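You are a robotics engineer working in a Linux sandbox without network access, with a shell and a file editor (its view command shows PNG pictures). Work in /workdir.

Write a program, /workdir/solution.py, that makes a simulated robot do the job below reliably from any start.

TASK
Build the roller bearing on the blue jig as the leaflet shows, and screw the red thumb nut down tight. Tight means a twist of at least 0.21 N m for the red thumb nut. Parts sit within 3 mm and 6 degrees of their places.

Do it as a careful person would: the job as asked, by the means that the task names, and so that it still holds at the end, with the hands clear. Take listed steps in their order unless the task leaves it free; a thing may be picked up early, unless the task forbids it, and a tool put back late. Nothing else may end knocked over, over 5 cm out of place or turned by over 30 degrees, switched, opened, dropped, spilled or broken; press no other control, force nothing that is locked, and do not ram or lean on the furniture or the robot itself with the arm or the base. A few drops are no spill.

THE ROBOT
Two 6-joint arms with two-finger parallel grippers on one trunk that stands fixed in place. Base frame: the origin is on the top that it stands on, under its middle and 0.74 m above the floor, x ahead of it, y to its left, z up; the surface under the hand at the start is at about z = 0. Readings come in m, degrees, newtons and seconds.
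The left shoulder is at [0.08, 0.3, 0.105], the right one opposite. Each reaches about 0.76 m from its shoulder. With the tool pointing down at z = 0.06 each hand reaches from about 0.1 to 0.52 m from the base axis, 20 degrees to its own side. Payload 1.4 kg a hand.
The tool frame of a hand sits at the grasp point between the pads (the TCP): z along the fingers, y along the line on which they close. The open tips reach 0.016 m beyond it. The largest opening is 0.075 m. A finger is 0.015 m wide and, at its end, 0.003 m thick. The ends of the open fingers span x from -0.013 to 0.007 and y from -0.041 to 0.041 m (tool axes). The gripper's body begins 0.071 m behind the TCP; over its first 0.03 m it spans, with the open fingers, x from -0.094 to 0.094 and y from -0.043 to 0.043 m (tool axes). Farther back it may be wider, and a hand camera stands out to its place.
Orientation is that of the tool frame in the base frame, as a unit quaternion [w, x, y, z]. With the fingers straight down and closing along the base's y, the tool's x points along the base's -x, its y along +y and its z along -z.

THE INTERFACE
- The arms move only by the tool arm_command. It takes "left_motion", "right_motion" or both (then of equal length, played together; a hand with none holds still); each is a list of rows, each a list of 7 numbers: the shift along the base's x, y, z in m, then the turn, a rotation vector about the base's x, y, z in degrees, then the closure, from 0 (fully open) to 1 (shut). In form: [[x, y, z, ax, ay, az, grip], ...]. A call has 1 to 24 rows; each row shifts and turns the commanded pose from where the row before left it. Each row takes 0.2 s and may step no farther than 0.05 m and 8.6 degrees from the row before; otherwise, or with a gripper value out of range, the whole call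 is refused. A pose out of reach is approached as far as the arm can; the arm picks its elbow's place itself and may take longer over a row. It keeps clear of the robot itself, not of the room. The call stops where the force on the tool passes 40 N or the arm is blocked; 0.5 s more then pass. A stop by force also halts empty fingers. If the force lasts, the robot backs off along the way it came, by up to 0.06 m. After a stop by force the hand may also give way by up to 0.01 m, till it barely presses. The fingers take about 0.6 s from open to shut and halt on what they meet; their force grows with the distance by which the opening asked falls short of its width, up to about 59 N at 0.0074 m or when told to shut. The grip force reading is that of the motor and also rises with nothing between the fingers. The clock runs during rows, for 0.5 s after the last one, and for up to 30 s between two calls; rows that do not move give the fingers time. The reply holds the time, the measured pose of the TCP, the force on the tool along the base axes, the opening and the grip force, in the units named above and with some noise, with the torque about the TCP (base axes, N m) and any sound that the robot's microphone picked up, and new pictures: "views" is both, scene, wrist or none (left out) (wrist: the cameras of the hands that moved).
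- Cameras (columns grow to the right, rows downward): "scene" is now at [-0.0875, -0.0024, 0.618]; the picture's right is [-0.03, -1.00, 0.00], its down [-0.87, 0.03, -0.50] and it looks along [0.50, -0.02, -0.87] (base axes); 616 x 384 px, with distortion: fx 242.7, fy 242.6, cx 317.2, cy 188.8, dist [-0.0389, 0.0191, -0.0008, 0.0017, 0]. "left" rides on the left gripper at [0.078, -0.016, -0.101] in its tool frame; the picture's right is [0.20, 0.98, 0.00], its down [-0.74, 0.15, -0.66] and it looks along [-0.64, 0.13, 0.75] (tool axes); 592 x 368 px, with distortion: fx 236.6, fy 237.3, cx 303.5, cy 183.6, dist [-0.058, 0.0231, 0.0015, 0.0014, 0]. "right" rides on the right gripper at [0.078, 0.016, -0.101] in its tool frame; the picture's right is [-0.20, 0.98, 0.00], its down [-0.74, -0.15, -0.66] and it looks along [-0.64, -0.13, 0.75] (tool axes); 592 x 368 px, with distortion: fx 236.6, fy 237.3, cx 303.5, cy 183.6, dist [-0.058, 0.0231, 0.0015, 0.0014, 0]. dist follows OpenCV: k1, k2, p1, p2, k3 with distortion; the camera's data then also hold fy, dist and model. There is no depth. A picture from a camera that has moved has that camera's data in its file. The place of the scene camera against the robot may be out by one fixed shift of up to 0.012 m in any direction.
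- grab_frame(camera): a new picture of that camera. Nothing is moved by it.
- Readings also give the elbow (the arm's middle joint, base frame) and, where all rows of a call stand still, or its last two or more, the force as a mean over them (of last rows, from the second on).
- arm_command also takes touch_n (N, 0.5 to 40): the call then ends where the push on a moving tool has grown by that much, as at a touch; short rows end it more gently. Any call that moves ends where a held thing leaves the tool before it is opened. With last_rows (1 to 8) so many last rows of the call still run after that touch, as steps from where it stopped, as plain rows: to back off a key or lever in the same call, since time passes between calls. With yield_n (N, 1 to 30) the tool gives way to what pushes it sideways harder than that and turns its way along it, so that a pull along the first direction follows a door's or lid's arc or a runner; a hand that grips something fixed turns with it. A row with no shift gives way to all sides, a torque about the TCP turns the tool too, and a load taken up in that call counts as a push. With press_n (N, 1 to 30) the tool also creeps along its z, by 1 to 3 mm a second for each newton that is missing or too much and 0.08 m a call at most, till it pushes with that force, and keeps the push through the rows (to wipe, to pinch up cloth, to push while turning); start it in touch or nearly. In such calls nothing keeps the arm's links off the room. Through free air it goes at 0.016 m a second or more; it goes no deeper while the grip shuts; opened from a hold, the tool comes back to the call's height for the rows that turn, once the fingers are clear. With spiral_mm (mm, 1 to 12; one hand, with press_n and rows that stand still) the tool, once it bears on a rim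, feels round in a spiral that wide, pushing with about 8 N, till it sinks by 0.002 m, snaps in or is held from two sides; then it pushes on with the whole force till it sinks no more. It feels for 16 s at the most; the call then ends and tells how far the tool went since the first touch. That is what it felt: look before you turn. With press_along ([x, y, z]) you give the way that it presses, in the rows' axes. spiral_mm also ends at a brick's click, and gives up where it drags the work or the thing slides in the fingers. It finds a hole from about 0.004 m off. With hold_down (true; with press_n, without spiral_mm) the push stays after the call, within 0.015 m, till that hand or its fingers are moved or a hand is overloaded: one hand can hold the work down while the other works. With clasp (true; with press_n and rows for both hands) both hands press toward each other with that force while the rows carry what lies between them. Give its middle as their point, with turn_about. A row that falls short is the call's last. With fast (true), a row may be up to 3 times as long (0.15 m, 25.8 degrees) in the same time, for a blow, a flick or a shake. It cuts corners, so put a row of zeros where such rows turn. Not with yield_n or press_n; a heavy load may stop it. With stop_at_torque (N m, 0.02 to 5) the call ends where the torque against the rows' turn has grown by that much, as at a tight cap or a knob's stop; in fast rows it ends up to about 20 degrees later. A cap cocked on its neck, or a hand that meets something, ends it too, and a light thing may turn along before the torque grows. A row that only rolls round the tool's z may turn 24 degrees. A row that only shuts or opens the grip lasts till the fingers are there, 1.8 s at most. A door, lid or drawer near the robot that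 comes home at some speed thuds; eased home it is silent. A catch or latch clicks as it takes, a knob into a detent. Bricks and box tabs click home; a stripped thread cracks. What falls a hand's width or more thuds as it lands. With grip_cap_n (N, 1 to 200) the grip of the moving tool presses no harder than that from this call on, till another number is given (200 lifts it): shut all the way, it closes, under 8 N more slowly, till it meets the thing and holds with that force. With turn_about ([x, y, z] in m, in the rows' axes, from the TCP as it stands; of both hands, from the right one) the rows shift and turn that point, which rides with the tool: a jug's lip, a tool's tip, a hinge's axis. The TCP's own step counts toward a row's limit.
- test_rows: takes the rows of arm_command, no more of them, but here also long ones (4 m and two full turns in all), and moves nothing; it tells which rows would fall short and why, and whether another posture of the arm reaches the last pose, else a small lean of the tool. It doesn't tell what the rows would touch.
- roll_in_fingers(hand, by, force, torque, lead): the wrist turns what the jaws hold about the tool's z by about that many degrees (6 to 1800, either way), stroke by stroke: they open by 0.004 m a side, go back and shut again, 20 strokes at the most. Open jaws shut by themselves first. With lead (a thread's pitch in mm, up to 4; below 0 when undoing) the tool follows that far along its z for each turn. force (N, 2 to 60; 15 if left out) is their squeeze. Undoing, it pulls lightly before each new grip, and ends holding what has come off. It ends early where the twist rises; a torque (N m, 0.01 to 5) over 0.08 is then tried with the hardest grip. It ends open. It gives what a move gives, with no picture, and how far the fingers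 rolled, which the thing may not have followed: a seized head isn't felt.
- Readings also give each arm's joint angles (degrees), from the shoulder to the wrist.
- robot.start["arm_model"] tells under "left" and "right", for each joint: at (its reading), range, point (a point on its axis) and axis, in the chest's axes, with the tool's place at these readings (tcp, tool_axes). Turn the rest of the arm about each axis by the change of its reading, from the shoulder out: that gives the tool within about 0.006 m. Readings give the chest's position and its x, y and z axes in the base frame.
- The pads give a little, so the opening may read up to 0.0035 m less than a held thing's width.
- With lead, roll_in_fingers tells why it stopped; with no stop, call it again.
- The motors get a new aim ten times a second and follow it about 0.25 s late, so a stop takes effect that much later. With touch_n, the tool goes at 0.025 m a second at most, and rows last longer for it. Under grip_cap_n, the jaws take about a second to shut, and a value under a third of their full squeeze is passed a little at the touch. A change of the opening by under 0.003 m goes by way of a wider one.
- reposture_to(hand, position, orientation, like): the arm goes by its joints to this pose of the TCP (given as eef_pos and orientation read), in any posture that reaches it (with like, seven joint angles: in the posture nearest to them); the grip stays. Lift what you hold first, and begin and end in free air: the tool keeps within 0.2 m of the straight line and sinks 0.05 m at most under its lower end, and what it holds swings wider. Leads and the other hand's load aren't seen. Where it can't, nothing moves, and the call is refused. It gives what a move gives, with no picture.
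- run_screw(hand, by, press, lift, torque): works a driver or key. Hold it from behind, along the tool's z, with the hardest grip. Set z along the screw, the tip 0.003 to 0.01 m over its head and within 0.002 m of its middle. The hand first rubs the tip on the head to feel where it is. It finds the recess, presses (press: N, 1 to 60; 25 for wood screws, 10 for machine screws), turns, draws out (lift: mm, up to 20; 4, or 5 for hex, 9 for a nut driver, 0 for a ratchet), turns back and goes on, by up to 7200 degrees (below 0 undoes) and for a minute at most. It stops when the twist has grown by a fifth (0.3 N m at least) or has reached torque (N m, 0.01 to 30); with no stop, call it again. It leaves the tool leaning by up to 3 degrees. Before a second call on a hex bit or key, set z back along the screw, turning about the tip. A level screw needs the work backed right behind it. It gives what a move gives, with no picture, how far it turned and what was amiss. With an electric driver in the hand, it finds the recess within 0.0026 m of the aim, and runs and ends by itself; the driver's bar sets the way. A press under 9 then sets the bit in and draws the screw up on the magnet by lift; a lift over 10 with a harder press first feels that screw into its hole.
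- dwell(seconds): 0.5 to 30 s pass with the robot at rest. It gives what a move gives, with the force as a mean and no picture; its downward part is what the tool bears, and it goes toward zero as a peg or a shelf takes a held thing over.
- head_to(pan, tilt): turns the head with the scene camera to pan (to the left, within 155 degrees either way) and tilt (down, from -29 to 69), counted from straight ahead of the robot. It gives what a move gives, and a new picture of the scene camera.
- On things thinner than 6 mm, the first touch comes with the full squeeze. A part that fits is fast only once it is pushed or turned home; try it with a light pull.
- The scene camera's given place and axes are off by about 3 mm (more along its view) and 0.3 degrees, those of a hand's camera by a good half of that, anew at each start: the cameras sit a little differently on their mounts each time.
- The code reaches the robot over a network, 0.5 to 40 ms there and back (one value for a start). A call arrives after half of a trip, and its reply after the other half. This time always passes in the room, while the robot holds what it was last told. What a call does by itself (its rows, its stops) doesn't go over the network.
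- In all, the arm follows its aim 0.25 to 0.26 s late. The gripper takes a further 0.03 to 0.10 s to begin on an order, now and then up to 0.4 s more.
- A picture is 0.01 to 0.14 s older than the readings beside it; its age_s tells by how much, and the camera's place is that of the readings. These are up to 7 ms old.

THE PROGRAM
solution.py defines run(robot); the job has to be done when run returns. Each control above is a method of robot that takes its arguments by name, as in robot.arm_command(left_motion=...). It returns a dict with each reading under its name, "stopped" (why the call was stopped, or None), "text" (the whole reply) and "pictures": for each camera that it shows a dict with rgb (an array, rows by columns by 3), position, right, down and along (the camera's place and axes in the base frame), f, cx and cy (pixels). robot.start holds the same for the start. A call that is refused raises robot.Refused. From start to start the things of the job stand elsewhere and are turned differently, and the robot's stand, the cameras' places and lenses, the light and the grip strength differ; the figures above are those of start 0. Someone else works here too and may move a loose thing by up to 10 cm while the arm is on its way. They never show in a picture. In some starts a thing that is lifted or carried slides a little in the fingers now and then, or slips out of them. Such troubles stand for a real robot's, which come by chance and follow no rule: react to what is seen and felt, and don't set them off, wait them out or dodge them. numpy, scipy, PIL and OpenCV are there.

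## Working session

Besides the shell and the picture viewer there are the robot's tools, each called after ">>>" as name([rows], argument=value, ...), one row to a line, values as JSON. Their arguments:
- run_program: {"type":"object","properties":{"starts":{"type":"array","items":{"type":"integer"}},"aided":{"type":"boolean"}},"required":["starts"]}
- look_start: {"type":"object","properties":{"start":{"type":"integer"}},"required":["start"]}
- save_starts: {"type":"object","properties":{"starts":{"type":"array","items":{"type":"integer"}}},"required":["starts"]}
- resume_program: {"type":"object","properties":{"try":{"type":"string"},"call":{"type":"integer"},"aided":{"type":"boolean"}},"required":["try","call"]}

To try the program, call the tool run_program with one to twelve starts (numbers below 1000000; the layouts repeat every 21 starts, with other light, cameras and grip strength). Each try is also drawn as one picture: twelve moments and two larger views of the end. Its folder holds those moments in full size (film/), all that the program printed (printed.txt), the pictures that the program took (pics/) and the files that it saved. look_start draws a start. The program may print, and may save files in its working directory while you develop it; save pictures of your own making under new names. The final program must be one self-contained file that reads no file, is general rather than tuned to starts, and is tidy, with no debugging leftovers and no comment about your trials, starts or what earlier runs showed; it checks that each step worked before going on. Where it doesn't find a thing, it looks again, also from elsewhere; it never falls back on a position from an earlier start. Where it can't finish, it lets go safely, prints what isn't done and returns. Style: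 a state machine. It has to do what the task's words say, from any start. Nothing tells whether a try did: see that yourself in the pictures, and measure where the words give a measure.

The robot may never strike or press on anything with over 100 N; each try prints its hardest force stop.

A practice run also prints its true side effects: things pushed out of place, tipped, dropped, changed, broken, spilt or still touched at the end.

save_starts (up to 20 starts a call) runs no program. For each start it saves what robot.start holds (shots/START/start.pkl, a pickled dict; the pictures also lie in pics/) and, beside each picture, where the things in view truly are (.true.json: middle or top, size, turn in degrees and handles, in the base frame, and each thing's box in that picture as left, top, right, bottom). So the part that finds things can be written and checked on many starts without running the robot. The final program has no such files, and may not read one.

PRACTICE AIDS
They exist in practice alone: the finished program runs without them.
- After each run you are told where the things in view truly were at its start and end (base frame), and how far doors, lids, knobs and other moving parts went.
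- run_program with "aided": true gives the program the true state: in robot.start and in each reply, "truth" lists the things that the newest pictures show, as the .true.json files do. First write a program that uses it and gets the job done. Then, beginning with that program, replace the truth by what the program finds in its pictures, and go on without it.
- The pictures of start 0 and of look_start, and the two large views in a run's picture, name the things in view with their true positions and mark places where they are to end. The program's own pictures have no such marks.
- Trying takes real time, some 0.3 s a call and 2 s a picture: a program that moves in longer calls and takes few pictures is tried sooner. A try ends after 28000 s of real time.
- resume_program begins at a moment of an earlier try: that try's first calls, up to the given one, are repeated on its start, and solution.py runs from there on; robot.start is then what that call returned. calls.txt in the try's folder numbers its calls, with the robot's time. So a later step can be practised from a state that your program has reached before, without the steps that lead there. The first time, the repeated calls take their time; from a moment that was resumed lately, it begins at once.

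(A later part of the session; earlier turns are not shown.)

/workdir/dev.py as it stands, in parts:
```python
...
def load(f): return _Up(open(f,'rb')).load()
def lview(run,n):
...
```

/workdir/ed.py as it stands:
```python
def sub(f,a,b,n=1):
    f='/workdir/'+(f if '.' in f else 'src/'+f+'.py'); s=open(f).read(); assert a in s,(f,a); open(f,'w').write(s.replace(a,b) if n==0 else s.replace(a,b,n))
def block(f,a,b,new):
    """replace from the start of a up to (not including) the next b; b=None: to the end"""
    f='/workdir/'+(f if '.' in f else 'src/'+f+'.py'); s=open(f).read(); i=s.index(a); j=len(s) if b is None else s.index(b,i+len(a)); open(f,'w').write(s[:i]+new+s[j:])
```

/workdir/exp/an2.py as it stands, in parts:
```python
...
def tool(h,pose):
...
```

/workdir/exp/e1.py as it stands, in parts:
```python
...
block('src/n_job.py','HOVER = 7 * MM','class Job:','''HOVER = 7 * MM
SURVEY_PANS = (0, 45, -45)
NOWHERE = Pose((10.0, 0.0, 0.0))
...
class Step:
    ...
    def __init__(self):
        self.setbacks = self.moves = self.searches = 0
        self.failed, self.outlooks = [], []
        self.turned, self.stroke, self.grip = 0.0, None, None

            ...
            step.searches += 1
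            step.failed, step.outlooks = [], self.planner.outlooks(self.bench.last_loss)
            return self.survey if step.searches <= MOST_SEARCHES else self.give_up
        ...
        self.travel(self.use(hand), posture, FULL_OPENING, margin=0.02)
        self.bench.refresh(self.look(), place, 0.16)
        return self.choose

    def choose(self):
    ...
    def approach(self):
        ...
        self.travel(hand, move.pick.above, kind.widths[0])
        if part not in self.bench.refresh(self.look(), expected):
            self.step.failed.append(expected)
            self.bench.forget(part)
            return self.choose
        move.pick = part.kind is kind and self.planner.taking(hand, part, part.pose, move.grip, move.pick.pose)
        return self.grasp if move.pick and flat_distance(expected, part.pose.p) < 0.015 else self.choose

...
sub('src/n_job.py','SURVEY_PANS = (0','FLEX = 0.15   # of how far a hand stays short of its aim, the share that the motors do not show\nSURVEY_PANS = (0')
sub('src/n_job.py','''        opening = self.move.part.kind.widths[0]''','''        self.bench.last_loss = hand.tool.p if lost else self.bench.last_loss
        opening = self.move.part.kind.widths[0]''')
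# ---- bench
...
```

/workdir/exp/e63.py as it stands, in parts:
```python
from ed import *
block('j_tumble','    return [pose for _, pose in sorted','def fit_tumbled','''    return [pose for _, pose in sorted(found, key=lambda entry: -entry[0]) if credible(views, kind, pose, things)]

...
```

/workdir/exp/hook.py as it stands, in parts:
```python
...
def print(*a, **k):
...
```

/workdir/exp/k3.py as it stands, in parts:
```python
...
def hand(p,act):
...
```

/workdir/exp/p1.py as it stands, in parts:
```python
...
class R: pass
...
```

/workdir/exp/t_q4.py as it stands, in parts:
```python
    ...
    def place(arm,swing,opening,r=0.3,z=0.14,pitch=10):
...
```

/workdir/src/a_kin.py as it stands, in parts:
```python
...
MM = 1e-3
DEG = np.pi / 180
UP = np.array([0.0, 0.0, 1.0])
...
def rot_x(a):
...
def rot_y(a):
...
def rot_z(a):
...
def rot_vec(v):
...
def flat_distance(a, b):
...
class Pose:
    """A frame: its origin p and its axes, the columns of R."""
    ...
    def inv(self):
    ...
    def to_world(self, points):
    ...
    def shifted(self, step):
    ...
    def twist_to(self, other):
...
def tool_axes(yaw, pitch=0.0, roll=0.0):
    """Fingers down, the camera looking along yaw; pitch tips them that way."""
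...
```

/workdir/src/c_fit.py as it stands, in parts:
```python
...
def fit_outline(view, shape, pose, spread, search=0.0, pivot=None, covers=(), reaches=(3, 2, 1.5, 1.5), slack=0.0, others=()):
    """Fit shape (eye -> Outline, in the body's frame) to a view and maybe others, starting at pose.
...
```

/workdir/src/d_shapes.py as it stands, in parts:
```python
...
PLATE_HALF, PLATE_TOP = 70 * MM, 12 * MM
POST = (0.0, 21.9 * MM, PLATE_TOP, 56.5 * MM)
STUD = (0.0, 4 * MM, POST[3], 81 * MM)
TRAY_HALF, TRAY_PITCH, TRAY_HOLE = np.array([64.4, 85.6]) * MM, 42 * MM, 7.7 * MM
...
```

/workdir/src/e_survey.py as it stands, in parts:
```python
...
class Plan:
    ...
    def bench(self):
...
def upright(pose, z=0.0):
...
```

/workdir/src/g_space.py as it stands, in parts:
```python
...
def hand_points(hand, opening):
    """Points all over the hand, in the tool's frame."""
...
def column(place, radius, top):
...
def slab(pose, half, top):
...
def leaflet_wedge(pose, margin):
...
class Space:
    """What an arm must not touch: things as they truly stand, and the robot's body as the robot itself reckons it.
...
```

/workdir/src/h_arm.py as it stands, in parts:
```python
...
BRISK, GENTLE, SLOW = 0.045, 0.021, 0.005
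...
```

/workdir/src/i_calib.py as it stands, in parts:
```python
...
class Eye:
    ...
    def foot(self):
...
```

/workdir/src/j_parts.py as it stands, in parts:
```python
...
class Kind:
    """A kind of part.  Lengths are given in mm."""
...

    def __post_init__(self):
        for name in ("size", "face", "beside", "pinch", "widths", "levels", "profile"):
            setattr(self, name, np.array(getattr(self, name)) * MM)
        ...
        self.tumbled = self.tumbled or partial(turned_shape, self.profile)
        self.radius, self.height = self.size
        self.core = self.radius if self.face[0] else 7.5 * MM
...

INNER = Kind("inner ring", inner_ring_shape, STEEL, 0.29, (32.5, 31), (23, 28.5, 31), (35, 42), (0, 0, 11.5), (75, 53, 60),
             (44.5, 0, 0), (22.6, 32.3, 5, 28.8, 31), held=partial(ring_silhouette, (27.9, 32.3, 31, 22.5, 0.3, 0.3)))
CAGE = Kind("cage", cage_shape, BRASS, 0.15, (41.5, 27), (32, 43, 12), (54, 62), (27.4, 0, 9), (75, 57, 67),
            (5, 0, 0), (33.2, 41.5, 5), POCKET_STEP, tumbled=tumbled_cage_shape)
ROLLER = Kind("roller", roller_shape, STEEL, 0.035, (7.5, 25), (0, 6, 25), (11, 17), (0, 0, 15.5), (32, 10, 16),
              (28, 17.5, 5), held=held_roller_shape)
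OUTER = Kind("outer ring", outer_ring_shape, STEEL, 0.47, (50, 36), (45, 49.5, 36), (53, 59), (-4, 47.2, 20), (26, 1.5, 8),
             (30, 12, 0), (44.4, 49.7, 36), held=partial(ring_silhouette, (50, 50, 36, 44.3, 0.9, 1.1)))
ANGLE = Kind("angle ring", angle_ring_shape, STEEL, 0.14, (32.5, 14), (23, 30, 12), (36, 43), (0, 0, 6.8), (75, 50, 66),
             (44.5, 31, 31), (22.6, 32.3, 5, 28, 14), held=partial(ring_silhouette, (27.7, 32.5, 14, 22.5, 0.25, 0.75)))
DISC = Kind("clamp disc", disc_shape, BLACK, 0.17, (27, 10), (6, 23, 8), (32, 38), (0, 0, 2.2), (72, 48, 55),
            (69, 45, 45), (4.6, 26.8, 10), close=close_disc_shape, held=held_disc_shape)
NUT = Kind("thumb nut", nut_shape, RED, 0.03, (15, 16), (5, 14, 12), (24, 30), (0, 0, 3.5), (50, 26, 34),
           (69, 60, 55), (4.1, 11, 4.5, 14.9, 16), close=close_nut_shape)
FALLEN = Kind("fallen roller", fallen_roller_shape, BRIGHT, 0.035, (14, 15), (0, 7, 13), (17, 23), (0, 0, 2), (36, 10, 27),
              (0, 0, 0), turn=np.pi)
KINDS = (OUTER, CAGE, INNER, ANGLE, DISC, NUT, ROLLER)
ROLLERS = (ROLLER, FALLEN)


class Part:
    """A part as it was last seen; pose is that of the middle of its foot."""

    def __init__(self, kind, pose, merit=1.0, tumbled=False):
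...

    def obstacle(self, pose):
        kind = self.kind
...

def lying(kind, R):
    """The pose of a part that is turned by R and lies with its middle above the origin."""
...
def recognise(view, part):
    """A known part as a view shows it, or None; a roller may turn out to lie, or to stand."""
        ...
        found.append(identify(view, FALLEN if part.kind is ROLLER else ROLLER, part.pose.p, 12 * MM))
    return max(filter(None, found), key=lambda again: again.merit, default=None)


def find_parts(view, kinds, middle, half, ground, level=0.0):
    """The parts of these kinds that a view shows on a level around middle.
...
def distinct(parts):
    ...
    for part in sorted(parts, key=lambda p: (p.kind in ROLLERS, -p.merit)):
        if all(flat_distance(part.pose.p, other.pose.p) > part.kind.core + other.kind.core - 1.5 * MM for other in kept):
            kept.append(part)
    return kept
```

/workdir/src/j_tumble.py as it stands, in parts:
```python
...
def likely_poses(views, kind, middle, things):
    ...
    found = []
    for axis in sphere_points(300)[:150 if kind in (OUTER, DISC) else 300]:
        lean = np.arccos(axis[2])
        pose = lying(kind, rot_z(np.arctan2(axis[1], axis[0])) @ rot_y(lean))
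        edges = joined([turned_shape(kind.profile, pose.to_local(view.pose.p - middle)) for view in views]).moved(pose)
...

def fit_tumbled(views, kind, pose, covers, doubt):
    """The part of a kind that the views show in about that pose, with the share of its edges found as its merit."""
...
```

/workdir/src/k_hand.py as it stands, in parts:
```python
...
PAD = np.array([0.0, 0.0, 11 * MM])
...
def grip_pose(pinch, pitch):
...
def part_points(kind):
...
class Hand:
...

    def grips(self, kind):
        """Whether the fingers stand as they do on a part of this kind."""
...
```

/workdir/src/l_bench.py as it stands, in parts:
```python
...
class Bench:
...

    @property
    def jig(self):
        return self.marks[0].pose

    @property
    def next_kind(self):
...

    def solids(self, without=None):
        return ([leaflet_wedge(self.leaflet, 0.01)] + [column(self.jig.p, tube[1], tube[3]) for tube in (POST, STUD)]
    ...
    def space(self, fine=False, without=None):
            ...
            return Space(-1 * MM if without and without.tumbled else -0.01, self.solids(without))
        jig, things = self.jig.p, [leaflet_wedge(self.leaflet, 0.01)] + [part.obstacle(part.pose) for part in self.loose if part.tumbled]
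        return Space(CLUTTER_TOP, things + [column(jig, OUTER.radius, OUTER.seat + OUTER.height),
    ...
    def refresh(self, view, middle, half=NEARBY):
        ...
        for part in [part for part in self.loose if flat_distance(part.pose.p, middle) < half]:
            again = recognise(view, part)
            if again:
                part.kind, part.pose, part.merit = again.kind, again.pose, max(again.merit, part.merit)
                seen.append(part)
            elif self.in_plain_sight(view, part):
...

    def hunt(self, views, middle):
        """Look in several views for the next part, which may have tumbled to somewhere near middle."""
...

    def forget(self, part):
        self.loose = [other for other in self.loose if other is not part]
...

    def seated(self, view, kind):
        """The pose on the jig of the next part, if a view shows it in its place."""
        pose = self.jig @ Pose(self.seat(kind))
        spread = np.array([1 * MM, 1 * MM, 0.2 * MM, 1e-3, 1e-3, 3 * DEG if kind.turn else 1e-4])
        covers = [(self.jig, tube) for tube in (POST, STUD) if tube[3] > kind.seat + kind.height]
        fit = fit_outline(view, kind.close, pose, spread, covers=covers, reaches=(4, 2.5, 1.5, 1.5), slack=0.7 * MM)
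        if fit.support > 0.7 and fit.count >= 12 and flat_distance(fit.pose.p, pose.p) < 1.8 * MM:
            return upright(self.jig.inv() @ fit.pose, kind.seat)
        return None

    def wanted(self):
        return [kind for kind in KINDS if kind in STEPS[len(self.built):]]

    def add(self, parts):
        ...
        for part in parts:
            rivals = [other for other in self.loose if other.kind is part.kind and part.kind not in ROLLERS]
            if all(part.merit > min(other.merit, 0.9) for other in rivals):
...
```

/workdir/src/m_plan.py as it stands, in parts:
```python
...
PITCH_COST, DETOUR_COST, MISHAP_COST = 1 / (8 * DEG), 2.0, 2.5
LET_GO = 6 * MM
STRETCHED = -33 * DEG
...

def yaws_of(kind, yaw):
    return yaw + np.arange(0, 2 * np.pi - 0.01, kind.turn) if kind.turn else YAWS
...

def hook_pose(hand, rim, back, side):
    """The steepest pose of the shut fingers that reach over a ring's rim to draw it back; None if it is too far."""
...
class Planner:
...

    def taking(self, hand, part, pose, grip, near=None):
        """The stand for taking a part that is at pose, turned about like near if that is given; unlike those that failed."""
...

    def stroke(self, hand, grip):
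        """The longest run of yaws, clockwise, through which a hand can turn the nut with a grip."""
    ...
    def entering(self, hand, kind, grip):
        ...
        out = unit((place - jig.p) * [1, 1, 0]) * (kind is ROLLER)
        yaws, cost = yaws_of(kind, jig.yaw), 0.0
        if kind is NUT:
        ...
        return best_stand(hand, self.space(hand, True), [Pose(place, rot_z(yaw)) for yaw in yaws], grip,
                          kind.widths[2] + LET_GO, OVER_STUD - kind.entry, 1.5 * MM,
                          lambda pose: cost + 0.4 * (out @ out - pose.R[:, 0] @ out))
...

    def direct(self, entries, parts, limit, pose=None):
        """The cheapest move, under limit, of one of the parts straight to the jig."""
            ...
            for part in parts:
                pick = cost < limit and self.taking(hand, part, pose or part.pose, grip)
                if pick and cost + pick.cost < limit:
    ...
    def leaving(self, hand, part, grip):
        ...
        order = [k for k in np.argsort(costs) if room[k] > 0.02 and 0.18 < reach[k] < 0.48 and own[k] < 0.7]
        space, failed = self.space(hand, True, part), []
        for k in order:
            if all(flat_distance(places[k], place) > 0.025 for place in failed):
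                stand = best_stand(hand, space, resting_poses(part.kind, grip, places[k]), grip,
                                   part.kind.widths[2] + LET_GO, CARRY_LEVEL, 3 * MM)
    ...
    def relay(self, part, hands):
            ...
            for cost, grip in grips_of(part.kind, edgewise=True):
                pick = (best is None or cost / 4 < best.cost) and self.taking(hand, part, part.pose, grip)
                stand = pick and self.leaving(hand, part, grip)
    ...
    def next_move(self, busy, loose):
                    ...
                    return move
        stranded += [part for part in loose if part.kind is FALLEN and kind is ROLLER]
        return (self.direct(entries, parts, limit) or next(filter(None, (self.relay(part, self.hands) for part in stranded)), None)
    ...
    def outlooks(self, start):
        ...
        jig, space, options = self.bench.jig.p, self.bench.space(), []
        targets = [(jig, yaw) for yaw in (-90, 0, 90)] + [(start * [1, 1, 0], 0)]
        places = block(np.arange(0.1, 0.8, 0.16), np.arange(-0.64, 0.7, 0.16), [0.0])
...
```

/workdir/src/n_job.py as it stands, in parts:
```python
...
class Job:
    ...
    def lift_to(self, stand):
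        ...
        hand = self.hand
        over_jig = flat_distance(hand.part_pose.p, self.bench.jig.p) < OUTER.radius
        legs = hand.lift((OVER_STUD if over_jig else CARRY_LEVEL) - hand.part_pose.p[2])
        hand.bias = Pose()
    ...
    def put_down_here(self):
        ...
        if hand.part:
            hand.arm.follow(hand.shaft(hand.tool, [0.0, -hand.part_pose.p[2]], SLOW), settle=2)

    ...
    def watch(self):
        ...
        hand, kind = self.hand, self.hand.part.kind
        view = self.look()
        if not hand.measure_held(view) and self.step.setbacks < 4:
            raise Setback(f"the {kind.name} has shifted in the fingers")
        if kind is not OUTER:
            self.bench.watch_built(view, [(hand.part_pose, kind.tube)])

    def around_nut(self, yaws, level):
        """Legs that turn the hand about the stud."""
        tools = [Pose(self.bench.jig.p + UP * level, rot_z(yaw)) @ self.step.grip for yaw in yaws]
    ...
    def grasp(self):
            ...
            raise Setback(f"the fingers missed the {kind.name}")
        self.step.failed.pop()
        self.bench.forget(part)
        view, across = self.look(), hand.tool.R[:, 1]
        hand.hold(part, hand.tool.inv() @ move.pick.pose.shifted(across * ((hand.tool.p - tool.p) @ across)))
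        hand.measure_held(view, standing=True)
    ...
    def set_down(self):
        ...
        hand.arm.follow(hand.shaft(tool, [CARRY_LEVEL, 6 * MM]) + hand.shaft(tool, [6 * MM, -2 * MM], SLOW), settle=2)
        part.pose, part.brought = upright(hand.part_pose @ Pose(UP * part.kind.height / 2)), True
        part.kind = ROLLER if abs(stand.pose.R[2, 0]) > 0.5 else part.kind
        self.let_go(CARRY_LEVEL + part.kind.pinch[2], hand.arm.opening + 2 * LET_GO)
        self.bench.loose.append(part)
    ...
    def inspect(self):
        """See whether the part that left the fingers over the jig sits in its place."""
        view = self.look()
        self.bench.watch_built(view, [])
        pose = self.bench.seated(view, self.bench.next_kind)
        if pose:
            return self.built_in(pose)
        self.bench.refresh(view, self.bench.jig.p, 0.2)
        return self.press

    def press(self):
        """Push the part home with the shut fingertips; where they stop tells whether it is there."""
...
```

View /workdir/v/a.png

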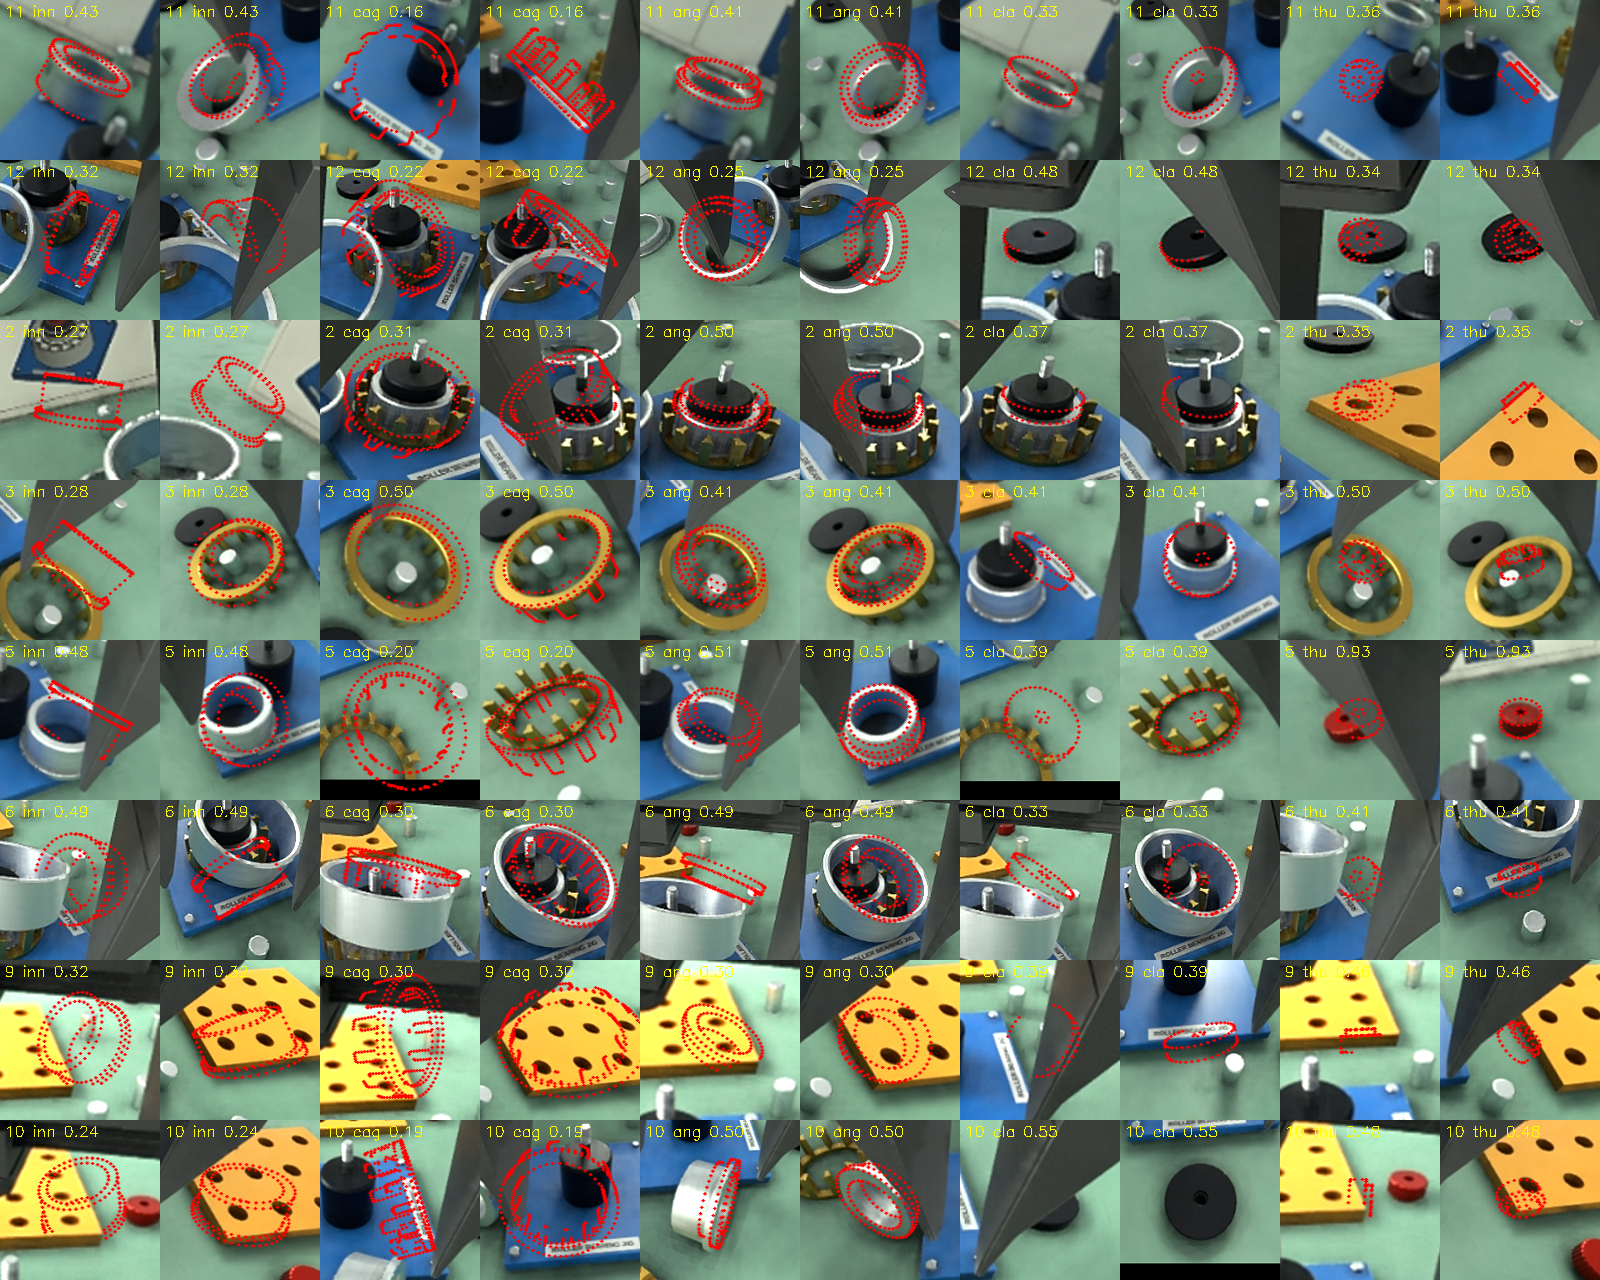

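```bash
cd /workdir && cat > exp/e64.py <<'E'
from ed import *
# ---- kinds
sub('j_parts','''
    def __post_init__''','''    righted: object = None   # the kind that it is once it stands on its foot

    def __post_init__''')
sub('j_parts','''        self.radius, self.height = self.size''','''        self.righted = self.righted or self
        self.radius, self.height = self.size''')
sub('j_parts','''INNER = Kind(''','''class Overturned(Kind):
    """A kind of part on its side or on its head; from a lean of tipping it still falls on its foot.

    pinch here ends with how far the middles of the pads go past the end from which they come.
    """

    def __init__(self, kind, pinch, widths, tipping):
        vars(self).update(vars(kind), name="overturned " + kind.name, held=kind.tumbled,
                          pinch=np.array(pinch) * MM, widths=np.array(widths) * MM, tipping=tipping * DEG)


INNER = Kind(''')
sub('j_parts','turn=np.pi)','turn=np.pi, righted=ROLLER)')
sub('j_parts','''ROLLERS = (ROLLER, FALLEN)
''','''ROLLERS = (ROLLER, FALLEN)
OVERTURNED = {kind.righted: kind for kind in (
    Overturned(INNER, (0, 0, 10), (75, 53, 67), 55), Overturned(CAGE, (0, 37.3, 6), (28, 4, 14), 62),
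    Overturned(OUTER, (0, 47.2, 9), (28, 1.5, 12), 55), Overturned(ANGLE, (0, 0, 3), (75, 50, 67), 70),
    Overturned(DISC, (0, 0, 3), (72, 48, 55), 65), Overturned(NUT, (0, 0, 5), (50, 26, 34), 60))}
''')
sub('j_parts','''    def obstacle(self, pose):''','''    def become(self, other):
        self.kind, self.pose, self.merit, self.tumbled = other.kind, other.pose, max(other.merit, self.merit), other.tumbled

    def leave(self, pose):
        """Take note that the part was let go on the bench in this pose."""
        on_side = abs(pose.R[2, 0]) < 0.5 if self.kind is FALLEN else pose.tilt > 80 * DEG
        self.tumbled, self.brought = on_side and self.kind is not FALLEN, True
        self.pose = pose if self.tumbled else upright(pose @ Pose(UP * self.kind.height / 2))
        self.kind = self.kind if on_side else self.kind.righted

    def obstacle(self, pose):''')
sub('j_parts','''        if all(flat_distance(part.pose.p, other.pose.p) > part.kind.core + other.kind.core - 1.5 * MM for other in kept):''',
'''        if all(flat_distance(part.pose.p, other.pose.p) > part.kind.core + other.kind.core - 1.5 * MM
               for other in kept if not (part.tumbled or other.tumbled)):''')
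block('j_tumble','def fit_tumbled',None,'''def fit_tumbled(views, kind, pose, covers, doubt, search=0.0):
    """The part of a kind that the views show in about that pose, or None."""
    covers = [cover for cover in covers if flat_distance(cover[0].p, pose.p) < cover[1][1] + kind.radius + 0.04]
    spread = np.kron(np.eye(2), pose.R) * doubt * [1, 1, 1, 40, 40, 20 if kind.turn else 0.02]
    fit = fit_outline(views[0], kind.tumbled, pose, spread, search, pose.to_world(UP * kind.height / 2), covers,
                      (4, 3, 3, 2, 2), 0.8 * MM, views[1:])
    merit = fit.support * min(1, fit.count * MM / (1.5 * kind.radius * len(views)))
    if merit > (0.45 if kind is CAGE else 0.55):
        return Part(kind if fit.pose.tilt < 35 * DEG else OVERTURNED[kind], fit.pose, merit, tumbled=True)
    return None
''')
sub('j_parts','''    return max(filter(None, found), key=lambda again: again.merit, default=None)
''','''    return best_seen(found)


def best_seen(parts):
    return max(filter(None, parts), key=lambda part: part.merit, default=None)
''')
# ---- bench
block('l_bench','    def solids(','        jig, things = self.jig.p','''    def solids(self, without=None, built=True):
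        return ([leaflet_wedge(self.leaflet, 0.01)] + [column(self.jig.p, tube[1], tube[3]) for tube in (POST, STUD)]
                + [slab(mark.pose, half, PLATE_TOP) for mark, half in zip(self.marks, (PLATE_HALF, TRAY_HALF))]
                + [part.obstacle(pose) for part, pose in self.standing() if part is not without and (built or part in self.loose)])

    def space(self, fine=False, without=None):
        """The obstacles: if fine, all the parts without the one to be taken, or without the work; else a level above them."""
        if fine:
            return Space(-1 * MM if without and without.tumbled else -0.01, self.solids(without, without is not None))
''')
block('l_bench','    def hunt(','    def forget','''    def tumbled(self, views, kind, pose, doubt, search=0.0):
        covers = [(place, part.kind.tube) for part, place in self.standing() if part.kind.righted is not kind.righted]
        return fit_tumbled(views, kind.righted, pose, covers + [(self.jig, POST), (self.jig, STUD)], doubt, search)

    def hunt(self, views, middle):
        """Look in several views for the next part, which may have tumbled to somewhere near middle."""
        kind = self.next_kind
        known = next((part for part in self.loose if part.kind.righted is kind), None)
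        found = best_seen(self.tumbled(views, kind, pose @ Pose(R=rot_z(turn)), 5 * MM)
                          for pose in likely_poses(views, kind, middle, self.solids(known))[:10] for turn in turns_of(kind))
        if found:
            self.forget(known)
            self.loose.append(found)

    def check_way_up(self, view, part):
        """See whether a part that seems to stand on its foot lies on its head."""
        if part.kind not in SAME_BOTH_WAYS and not part.tumbled:
            found = best_seen(self.tumbled([view], part.kind, part.pose @ lying(part.kind, rot_x(turn)), 1 * MM) for turn in (0, np.pi))
            if found and found.kind is not part.kind:
                part.become(found)

''')
sub('l_bench','''            again = recognise(view, part)
            if again:
                part.kind, part.pose, part.merit = again.kind, again.pose, max(again.merit, part.merit)
''','''            again = self.tumbled([view], part.kind, part.pose, 2 * MM, 5 * MM) if part.tumbled else recognise(view, part)
            if again:
                part.become(again)
''')
sub('l_bench','if other.kind is part.kind and part.kind not in ROLLERS]','if other.kind.righted is part.kind and part.kind not in ROLLERS]')
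block('l_bench','    def seated(','    def wanted','''    def seated(self, view, kind):
        """The pose on the jig of the next part, if a view shows it in its place, however it is turned there."""
        seat = self.jig @ Pose(self.seat(kind))
        spread = np.array([1 * MM, 1 * MM, 0.2 * MM, 1e-3, 1e-3, 3 * DEG if kind.turn else 1e-4])
        covers = [(self.jig, tube) for tube in (POST, STUD) if tube[3] > kind.seat + kind.height]
        fit = max((fit_outline(view, kind.close, seat @ Pose(R=rot_z(turn)), spread, covers=covers, reaches=(4, 2.5, 1.5, 1.5),
                               slack=0.7 * MM) for turn in turns_of(kind)), key=lambda fit: fit.support)
        if fit.support > 0.7 and fit.count >= 12 and flat_distance(fit.pose.p, seat.p) < 1.8 * MM:
            return upright(self.jig.inv() @ fit.pose, kind.seat)
        return None

''')
sub('j_parts','''ROLLERS = (ROLLER, FALLEN)
''','''ROLLERS = (ROLLER, FALLEN)
SAME_BOTH_WAYS = ROLLERS + (OUTER, DISC)
''')
sub('j_tumble','kind in (OUTER, DISC)','kind in SAME_BOTH_WAYS')
sub('j_tumble','''        lean = np.arccos(axis[2])
        pose = lying(kind, rot_z(np.arctan2(axis[1], axis[0])) @ rot_y(lean))''','''        pose = lying(kind, rot_z(np.arctan2(axis[1], axis[0])) @ rot_y(np.arccos(axis[2])))''')
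sub('j_parts','def lying(','''def turns_of(kind):
    """Turns about its axis, from one of which a fit finds how a part is turned."""
    return np.arange(-2, 3) * kind.turn / 5 if kind.turn else [0.0]


def lying(''')
# ---- hand
sub('k_hand','''    def grips(self, kind):''','''    @property
    def foot_level(self):
        return self.part_pose.to_world(part_points(self.part.kind))[:, 2].min()

    def grips(self, kind):''')
# ---- planner
block('m_plan','def yaws_of','def hook_pose','''def alike_poses(kind, pose):
    """The poses about its axis in which a part is as it is in this one."""
    return [pose @ Pose(R=rot_z(yaw)) for yaw in (np.arange(0, 2 * np.pi - 0.01, kind.turn) if kind.turn else YAWS)]


def overturned_grip(kind, pitch, side):
    _, beside, depth = kind.pinch
    pad = Pose((0.0, side * beside, depth if abs(pitch) > np.pi / 2 else kind.height - depth), tool_axes(0.0, pitch))
    return Pose(R=rot_z(kind.turn / 2)) @ pad @ Pose(-PAD)


def righting(kind, grip):
    """(cost, pose) of letting an overturned part go so that it falls on its foot; on its side if the hand can't get low enough."""
    options = []
    for lean in [*np.linspace(-kind.tipping, kind.tipping, 25), -np.pi / 2, np.pi / 2]:
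        pose = lying(kind, rot_vec(grip.R[:, 1] * lean))
        fall = max(0.0, 5 * MM - (pose @ grip).to_world(hand_points("left", 0.0))[:, 2].min())
        options.append(((fall + HIGHEST_FALL * (abs(lean) > kind.tipping)) / MM + 5 * abs(lean), pose.shifted(UP * fall)))
    return min(options, key=lambda option: option[0])


def grips_of(kind, edgewise=False):
    """(cost, grip) of the ways to hold a part; if edgewise, also by the edges of the pads.

    A fallen roller is taken aslant, to be stood up; if it is hemmed in, it is
    first taken from above, by its side or by its ends, to a free place.
    """
    sides = (1, -1) if kind.pinch[1] else (1,)
    if kind is FALLEN:
        return ([(cost, grip_pose(kind.pinch, pitch * DEG)) for cost, pitch in ((0, -35), (0, 40), (2, -29), (2, 33))]
                + [(12 + abs(pitch) * PITCH_COST + ahead, Pose(R=rot_z(turn)) @ grip_pose(kind.pinch + [ahead * MM, 0, 0], pitch))
                   for pitch in PITCHES[:9] for turn in (0, np.pi / 2) for ahead in (0, 4)])
    if isinstance(kind, Overturned):
        grips = [overturned_grip(kind, pitch, side) for pitch in np.arange(-175, 180, 5) * DEG for side in sides]
        return sorted(((righting(kind, grip)[0], grip) for grip in grips), key=lambda option: option[0])
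    return [(abs(pitch) * PITCH_COST + abs(ahead), grip_pose(kind.pinch * [1, side, 1] + [ahead * MM, 0, 0], pitch))
            for ahead in ((0, 4, -4) if edgewise else (0,)) for pitch in PITCHES for side in sides]


def resting_poses(kind, grip):
    """The poses in which a part may be left at the origin; a fallen roller held aslant then all but stands."""
    leans = [righting(kind, grip)[1] if isinstance(kind, Overturned) else Pose()]
    if kind is FALLEN and abs(grip.R[0, 2]) > np.sin(25.5 * DEG):
        turns = np.sign(grip.R[0, 2]) * np.array([80, 73]) * DEG
        leans = [Pose(UP * (ROLLER.height / 2 * abs(np.sin(a)) + ROLLER.radius * np.cos(a)), rot_y(a)) @ Pose(-UP * ROLLER.radius)
                 for a in turns]
    return [Pose(R=rot_z(yaw)) @ lean for lean in leans for yaw in YAWS]


''')
sub('m_plan','LET_GO = 6 * MM','LET_GO, HIGHEST_FALL = 6 * MM, 35 * MM')
block('m_plan','    def taking(','    def stroke','''    def taking(self, hand, part, grip, near=None):
        """The stand for taking a part, turned about like near if that is given; with level jaws, and unlike those that failed."""
        def dislike(pose):
            failures = sum(move.hand is hand and (np.abs((move.pick.pose @ move.grip).twist_to(pose @ grip)) < ALIKE).all()
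                           for move in self.mishaps)
            return MISHAP_COST * failures + PITCH_COST * abs(pose.R[2] @ grip.R[:, 1])

        poses = alike_poses(part.kind, part.pose)
        poses = poses if near is None else [max(poses, key=lambda pose: pose.R[:, 0] @ near.R[:, 0])]
        return best_stand(hand, self.space(hand, True, part), [pose for pose in poses if abs(pose.R[2] @ grip.R[:, 1]) < 0.4], grip,
                          part.kind.widths[0], CARRY_LEVEL, 1.5 * MM if near or part.pose.p[2] else 3 * MM, dislike)

''')
block('m_plan','        yaws, cost = yaws_of','                          kind.widths[2] + LET_GO, OVER','''        poses, cost = alike_poses(kind, Pose(place, rot_z(jig.yaw if kind.turn else 0.0))), 0.0
        if kind is NUT:
            stroke = self.stroke(hand, grip)
            poses, cost = [Pose(place, rot_z(yaw)) for yaw in stroke[:len(stroke) // 2]], 30 / (len(stroke) + 1)
        return best_stand(hand, self.space(hand, True), poses, grip,
''')
sub('m_plan','parts, limit, pose=None):','parts, limit):')
sub('m_plan','self.taking(hand, part, pose or part.pose, grip)','self.taking(hand, part, grip)')
sub('m_plan','self.taking(hand, part, part.pose, grip)','self.taking(hand, part, grip)')
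sub('m_plan','''        space, failed = self.space(hand, True, part), []
''','''        space, poses, failed = self.space(hand, True, part), resting_poses(part.kind, grip), []
''')
sub('m_plan','resting_poses(part.kind, grip, places[k]), grip,','[pose.shifted(places[k]) for pose in poses], grip,')
sub('m_plan','if part.kind is FALLEN and kind is ROLLER]','if part.kind.righted is kind and part not in parts]')
sub('m_plan','''        targets = [(jig, yaw) for yaw in (-90, 0, 90)] + [(start * [1, 1, 0], 0)]''','''        targets = [(jig, yaw) for yaw in (-90, 0, 90)] + [(start * [1, 1, 0], yaw) for yaw in (-50, 50)]''')
# ---- job
sub('n_job','''        self.failed, self.outlooks = [], []
''','''        self.failed, self.outlooks, self.views, self.fell = [], [], [], False
''')
sub('n_job','step.failed, step.outlooks = [], self.planner.outlooks','step.failed, step.views, step.outlooks = [], [], self.planner.outlooks')
sub('n_job','''        self.bench.refresh(self.look(), place, 0.16)
        return self.choose
''','''        step.views.append((place, self.look()))
        self.bench.refresh(step.views[-1][1], place, 0.16)
        views = [view for middle, view in step.views if flat_distance(middle, place) < 0.24][-4:]
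        if len(views) > 2 and self.bench.next_kind is not ROLLER:
            self.bench.hunt(views, place)
        return self.choose
''')
sub('n_job','''        if part not in self.bench.refresh(self.look(), expected):
            self.step.failed.append(expected)
            self.bench.forget(part)
            return self.choose
        move.pick = part.kind is kind and self.planner.taking(hand, part, part.pose, move.grip, move.pick.pose)''','''        view = self.look()
        if part not in self.bench.refresh(view, expected):
            self.step.failed.append(expected)
            self.bench.forget(part)
            return self.choose
        if self.step.fell:
            self.bench.check_way_up(view, part)
        move.pick = part.kind is kind and self.planner.taking(hand, part, move.grip, move.pick.pose)''')
sub('n_job','''        self.step.failed.pop()
        self.bench.forget(part)
''','''        self.step.failed.pop()
        self.step.searches, self.step.outlooks, part.tumbled = 0, [], False
        self.bench.forget(part)
''')
sub('n_job','''CARRY_LEVEL) - hand.part_pose.p[2])''','''CARRY_LEVEL) - hand.foot_level)''')
sub('n_job','''self.bench.jig.p) < OUTER.radius
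''','''self.bench.jig.p) < OUTER.radius + hand.part.kind.radius
''')
sub('n_job','[0.0, -hand.part_pose.p[2]], SLOW)','[0.0, -hand.foot_level], SLOW)')
block('n_job','        part.pose, part.brought =','        self.let_go(CARRY','''        part.leave(hand.part_pose)
''')
sub('n_job','self.let_go(CARRY_LEVEL + part.kind.pinch[2], ','self.let_go(CARRY_LEVEL + hand.tip_level, ')
sub('n_job','''        self.bench.last_loss = hand.tool.p if lost else self.bench.last_loss
''','''        if lost:
            self.bench.last_loss, self.step.fell = hand.tool.p, True
''')
sub('n_job','''        pose = self.bench.seated(view, self.bench.next_kind)
        if pose:
            return self.built_in(pose)
''','''        pose = self.bench.seated(view, self.bench.next_kind)
        if pose and abs(pose.yaw) < MOST_ASKEW:
            return self.built_in(pose)
        if pose:
            self.bench.loose.append(Part(self.bench.next_kind, self.bench.jig @ pose, tumbled=True))
            return self.choose
''')
sub('n_job','''sits in its place."""''','''sits in its place; if it is turned askew, it is taken anew."""''')
sub('n_job','SURVEY_PANS =','MOST_ASKEW = 4.5 * DEG\nSURVEY_PANS =')
E
python3 -c "exec(open('exp/e64.py').read())"; grep -h "built \[" runs/040*/trace.txt | grep cag | awk -F"'cag'" '{print $2}' | sed 's/.*\]), //; s/)\].*//' | sort -n | uniq -c | awk '{printf "%s:%s ",$2,$1}'; echo; cat exp/p1.py | head -40; cat > exp/t7.py <<'E'
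import sys; sys.path.insert(0,'/workdir')
from dev import *
res={}
for run in sys.argv[1:]:
    L=open(f'/workdir/runs/{run}/trace.txt').read()
    for n in views(run):
        d=load(f'/workdir/runs/{run}/view{n:03d}.pkl')
        if d['phase']!='approach': continue
        kind=STEPS[len(d['built'])]
        if kind in SAME_BOTH_WAYS: continue
        v=lview(run,n); c=v.tool.to_world(PAD)*[1,1,0]
        P=find_parts(v,[kind],c,(0.06,0.06),lambda p:0.0)
        if not P: continue
        out=[]
        for turn in (0,np.pi):
            pose=P[0].pose@lying(kind,rot_x(turn)); spread=np.kron(np.eye(2),pose.R)*1*MM*[1,1,1,40,40,20 if kind.turn else 0.02]
            f=fit_outline(v,kind.tumbled,pose,spread,0,pose.to_world(UP*kind.height/2),(),(4,3,3,2,2),0.8*MM); out.append(f.support)
        res.setdefault(kind.name,[]).append('%s:%d %.2f/%.2f'%(run[9:],n,*out))
for k,r in res.items(): print(k,'  '.join(r))
E
python3 exp/t7.py $(ls runs | grep -E '^04[01]')
```

```text
-1.6:3 -1.5:3 -1.4:2 -1.3:9 -1.2:14 -1.1:31 -1.0:7 -0.9:1 -0.8:1 -0.5:1 -0.3:9 -0.2:13 -0.1:2 -0.0:2 0.0:2 0.1:22 0.2:11 0.3:12 0.4:57 0.5:24 0.6:8 0.7:5 0.8:12 0.9:8 1.0:10 1.1:8 1.2:6 1.3:1 1.4:3 1.5:2 1.6:7 1.7:25 1.8:1 1.9:6 2.1:2 
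import sys; sys.path.insert(0,'/workdir')
from dev import *
NAMES={'bearing roller':ROLLER,'ribbed inner ring':INNER,'brass cage':CAGE,'wide outer ring':OUTER,'clamp disc':DISC,'thin angle ring':ANGLE,'red thumb nut':NUT}
class R: pass
import os; SEED=int(os.environ.get('SEED',0))
def sim(i,verbose=False):
    rb=R(); rb.start=start(i); hands=[Hand(rb,n) for n in SIDE]
    rng=np.random.default_rng(i+SEED)
    for h in hands: h.eye.first_zeros=rng.normal(size=6)*np.array([.4,.3,.3,3.5,2,2])*DEG*(SEED>0)
    jig,tray,lf,T=pickle.load(open(f'shots/{i}/lay.pkl','rb'))
    b=Bench(pickle.load(open(f'shots/{i}/borders.pkl','rb')),jig,tray,lf,[h.eye for h in hands]); b.loose=[Part(NAMES[t['name']],Pose([*t['centre'][:2],0],rot_z(t['yaw']*DEG))) for t in T]
    pl=Planner(b,hands); out=[]; t0=time.process_time()
    for h in hands: h.arm.q=park_posture(h.name)
    out.append('S%d,%d'%tuple(len(pl.sighting_postures(h,6)) for h in hands)); busy=pl.builder
    while b.next_kind and len(out)<45:
        k=b.next_kind
        if not any(p.kind is k for p in b.loose):
            e=pl.entries(k); out.append('(%s%s%s)'%(k.name[0],'[%d]'%len(pl.stroke(e[0][1],e[0][2])) if k is NUT and e else '','%.0f'%(np.arcsin(e[0][2].R[0,2])/DEG) if e else 'X')); b.built.append(Part(k,Pose(b.seat(k)))); continue
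        m=pl.next_move(busy,b.loose)
        if m is None: p=[p for p in b.loose if p.kind is k][0]; out.append('FAIL:%s%s'%(k.name,p.pose.p[:2])); b.forget(p); b.built.append(Part(k,Pose(b.seat(k)))); continue
        busy=m.hand; pitch=np.arcsin(m.grip.R[0,2])/DEG; tag=m.hand.name[0].upper()+k.name[0]+('%.0f'%pitch if abs(pitch)>1 else '')
        pl.other(m.hand).arm.q=park_posture(pl.other(m.hand).name); q0=m.hand.arm.q; w=find_way(pl.space(m.hand),m.hand.eye,q0,m.pick.above,hand_points(m.hand.name,k.widths[0])); m.hand.arm.q=m.pick.above; m.hand.hold(m.part,m.grip.inv())
        st=pl.entering(m.hand,k,m.grip) if m.direct else pl.leaving(m.hand,m.part,m.grip)
        w2=find_way(pl.space(m.hand),m.hand.eye,m.pick.above,st.above,m.hand.points(k.widths[2])); m.hand.hold(None,None); m.hand.arm.q=st.above; pl.other(m.hand).arm.q=park_posture(pl.other(m.hand).name)
        if k is NUT and m.direct: tag+='[%d]'%len(pl.stroke(m.hand,m.grip))
        tag+='!'*(w is None)+'?'*(w2 is None)
        if m.direct: b.forget(m.part); m.part.pose=Pose(b.seat(k)); b.built.append(m.part); out.append(tag)
        else: m.part.pose=Pose(st.pose.p); m.part.brought=True; out.append(tag+'>')
        if verbose: print(tag,m.cost,st.pose.p,m.pick.above/DEG,st.above/DEG)
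    print(i,[(h.eye.zeros[3:5]/DEG).round().tolist() for h in hands],' '.join(out),'%.0fs'%(time.process_time()-t0),flush=True)
if __name__=='__main__':
    for i in map(int,sys.argv[1:]): sim(i,len(sys.argv)==2)
inner ring 134:27 0.95/0.56  134:38 0.92/0.50  140:16 0.80/0.45  140:24 0.87/0.57  141:15 0.83/0.56  142:16 0.80/0.64  143:15 0.82/0.53  144:17 0.83/0.54  145:16 0.86/0.62  145:17 0.89/0.60  146:16 0.81/0.60  147:16 0.80/0.59  148:15 0.88/0.53  149:17 0.90/0.56  8:27 0.90/0.57  8:38 0.92/0.52  8:46 0.90/0.47  0:16 0.83/0.50  1:16 0.86/0.60  10:15 0.85/0.56  11:15 0.86/0.55  12:16 0.86/0.55  13:16 0.91/0.60  13:28 0.87/0.64  2:17 0.89/0.54  3:17 0.90/0.47  5:16 0.90/0.63  6:21 0.87/0.64  7:15 0.83/0.57  9:16 0.77/0.64
cage 134:82 0.97/0.52  134:91 0.97/0.56  134:101 0.95/0.59  140:35 0.96/0.60  141:27 0.92/0.54  142:26 0.94/0.64  143:37 0.96/0.65  144:34 0.96/0.65  145:37 0.96/0.67  146:32 0.93/0.53  147:27 0.96/0.61  148:29 0.95/0.58  149:31 0.95/0.69  8:61 0.95/0.59  8:68 0.95/0.59  0:27 0.90/0.54  0:36 0.89/0.56  1:28 0.93/0.58  12:32 0.95/0.59  13:40 0.91/0.49  13:41 0.92/0.62  2:42 0.93/0.62  3:32 0.94/0.59  6:31 0.95/0.65  7:28 0.98/0.58
angle ring 134:468 0.88/0.58  134:485 0.86/0.76  140:278 0.90/0.64  141:334 0.91/0.71  142:270 0.80/0.69  143:321 0.80/0.74  144:323 0.89/0.72  144:331 0.89/0.65  144:366 0.89/0.69  145:285 0.87/0.79  146:300 0.85/0.69  147:310 0.90/0.65  149:283 0.92/0.78  8:360 0.87/0.61  8:369 0.84/0.72  1:59 0.83/0.65  1:77 0.39/0.82  1:102 0.42/0.84
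thumb nut 134:518 0.90/0.46  140:303 0.93/0.43  141:393 0.93/0.41  141:402 0.83/0.41  142:299 0.88/0.43  143:358 0.93/0.37  143:369 0.93/0.40  144:398 0.90/0.39  144:415 0.95/0.34  145:323 0.79/0.42  146:335 1.00/0.42  147:332 0.80/0.43  149:316 0.79/0.43  8:399 0.90/0.45  8:450 0.90/0.52  1:135 0.90/0.43  1:144 0.95/0.51  1:148 0.98/0.51  1:157 0.83/0.38
```

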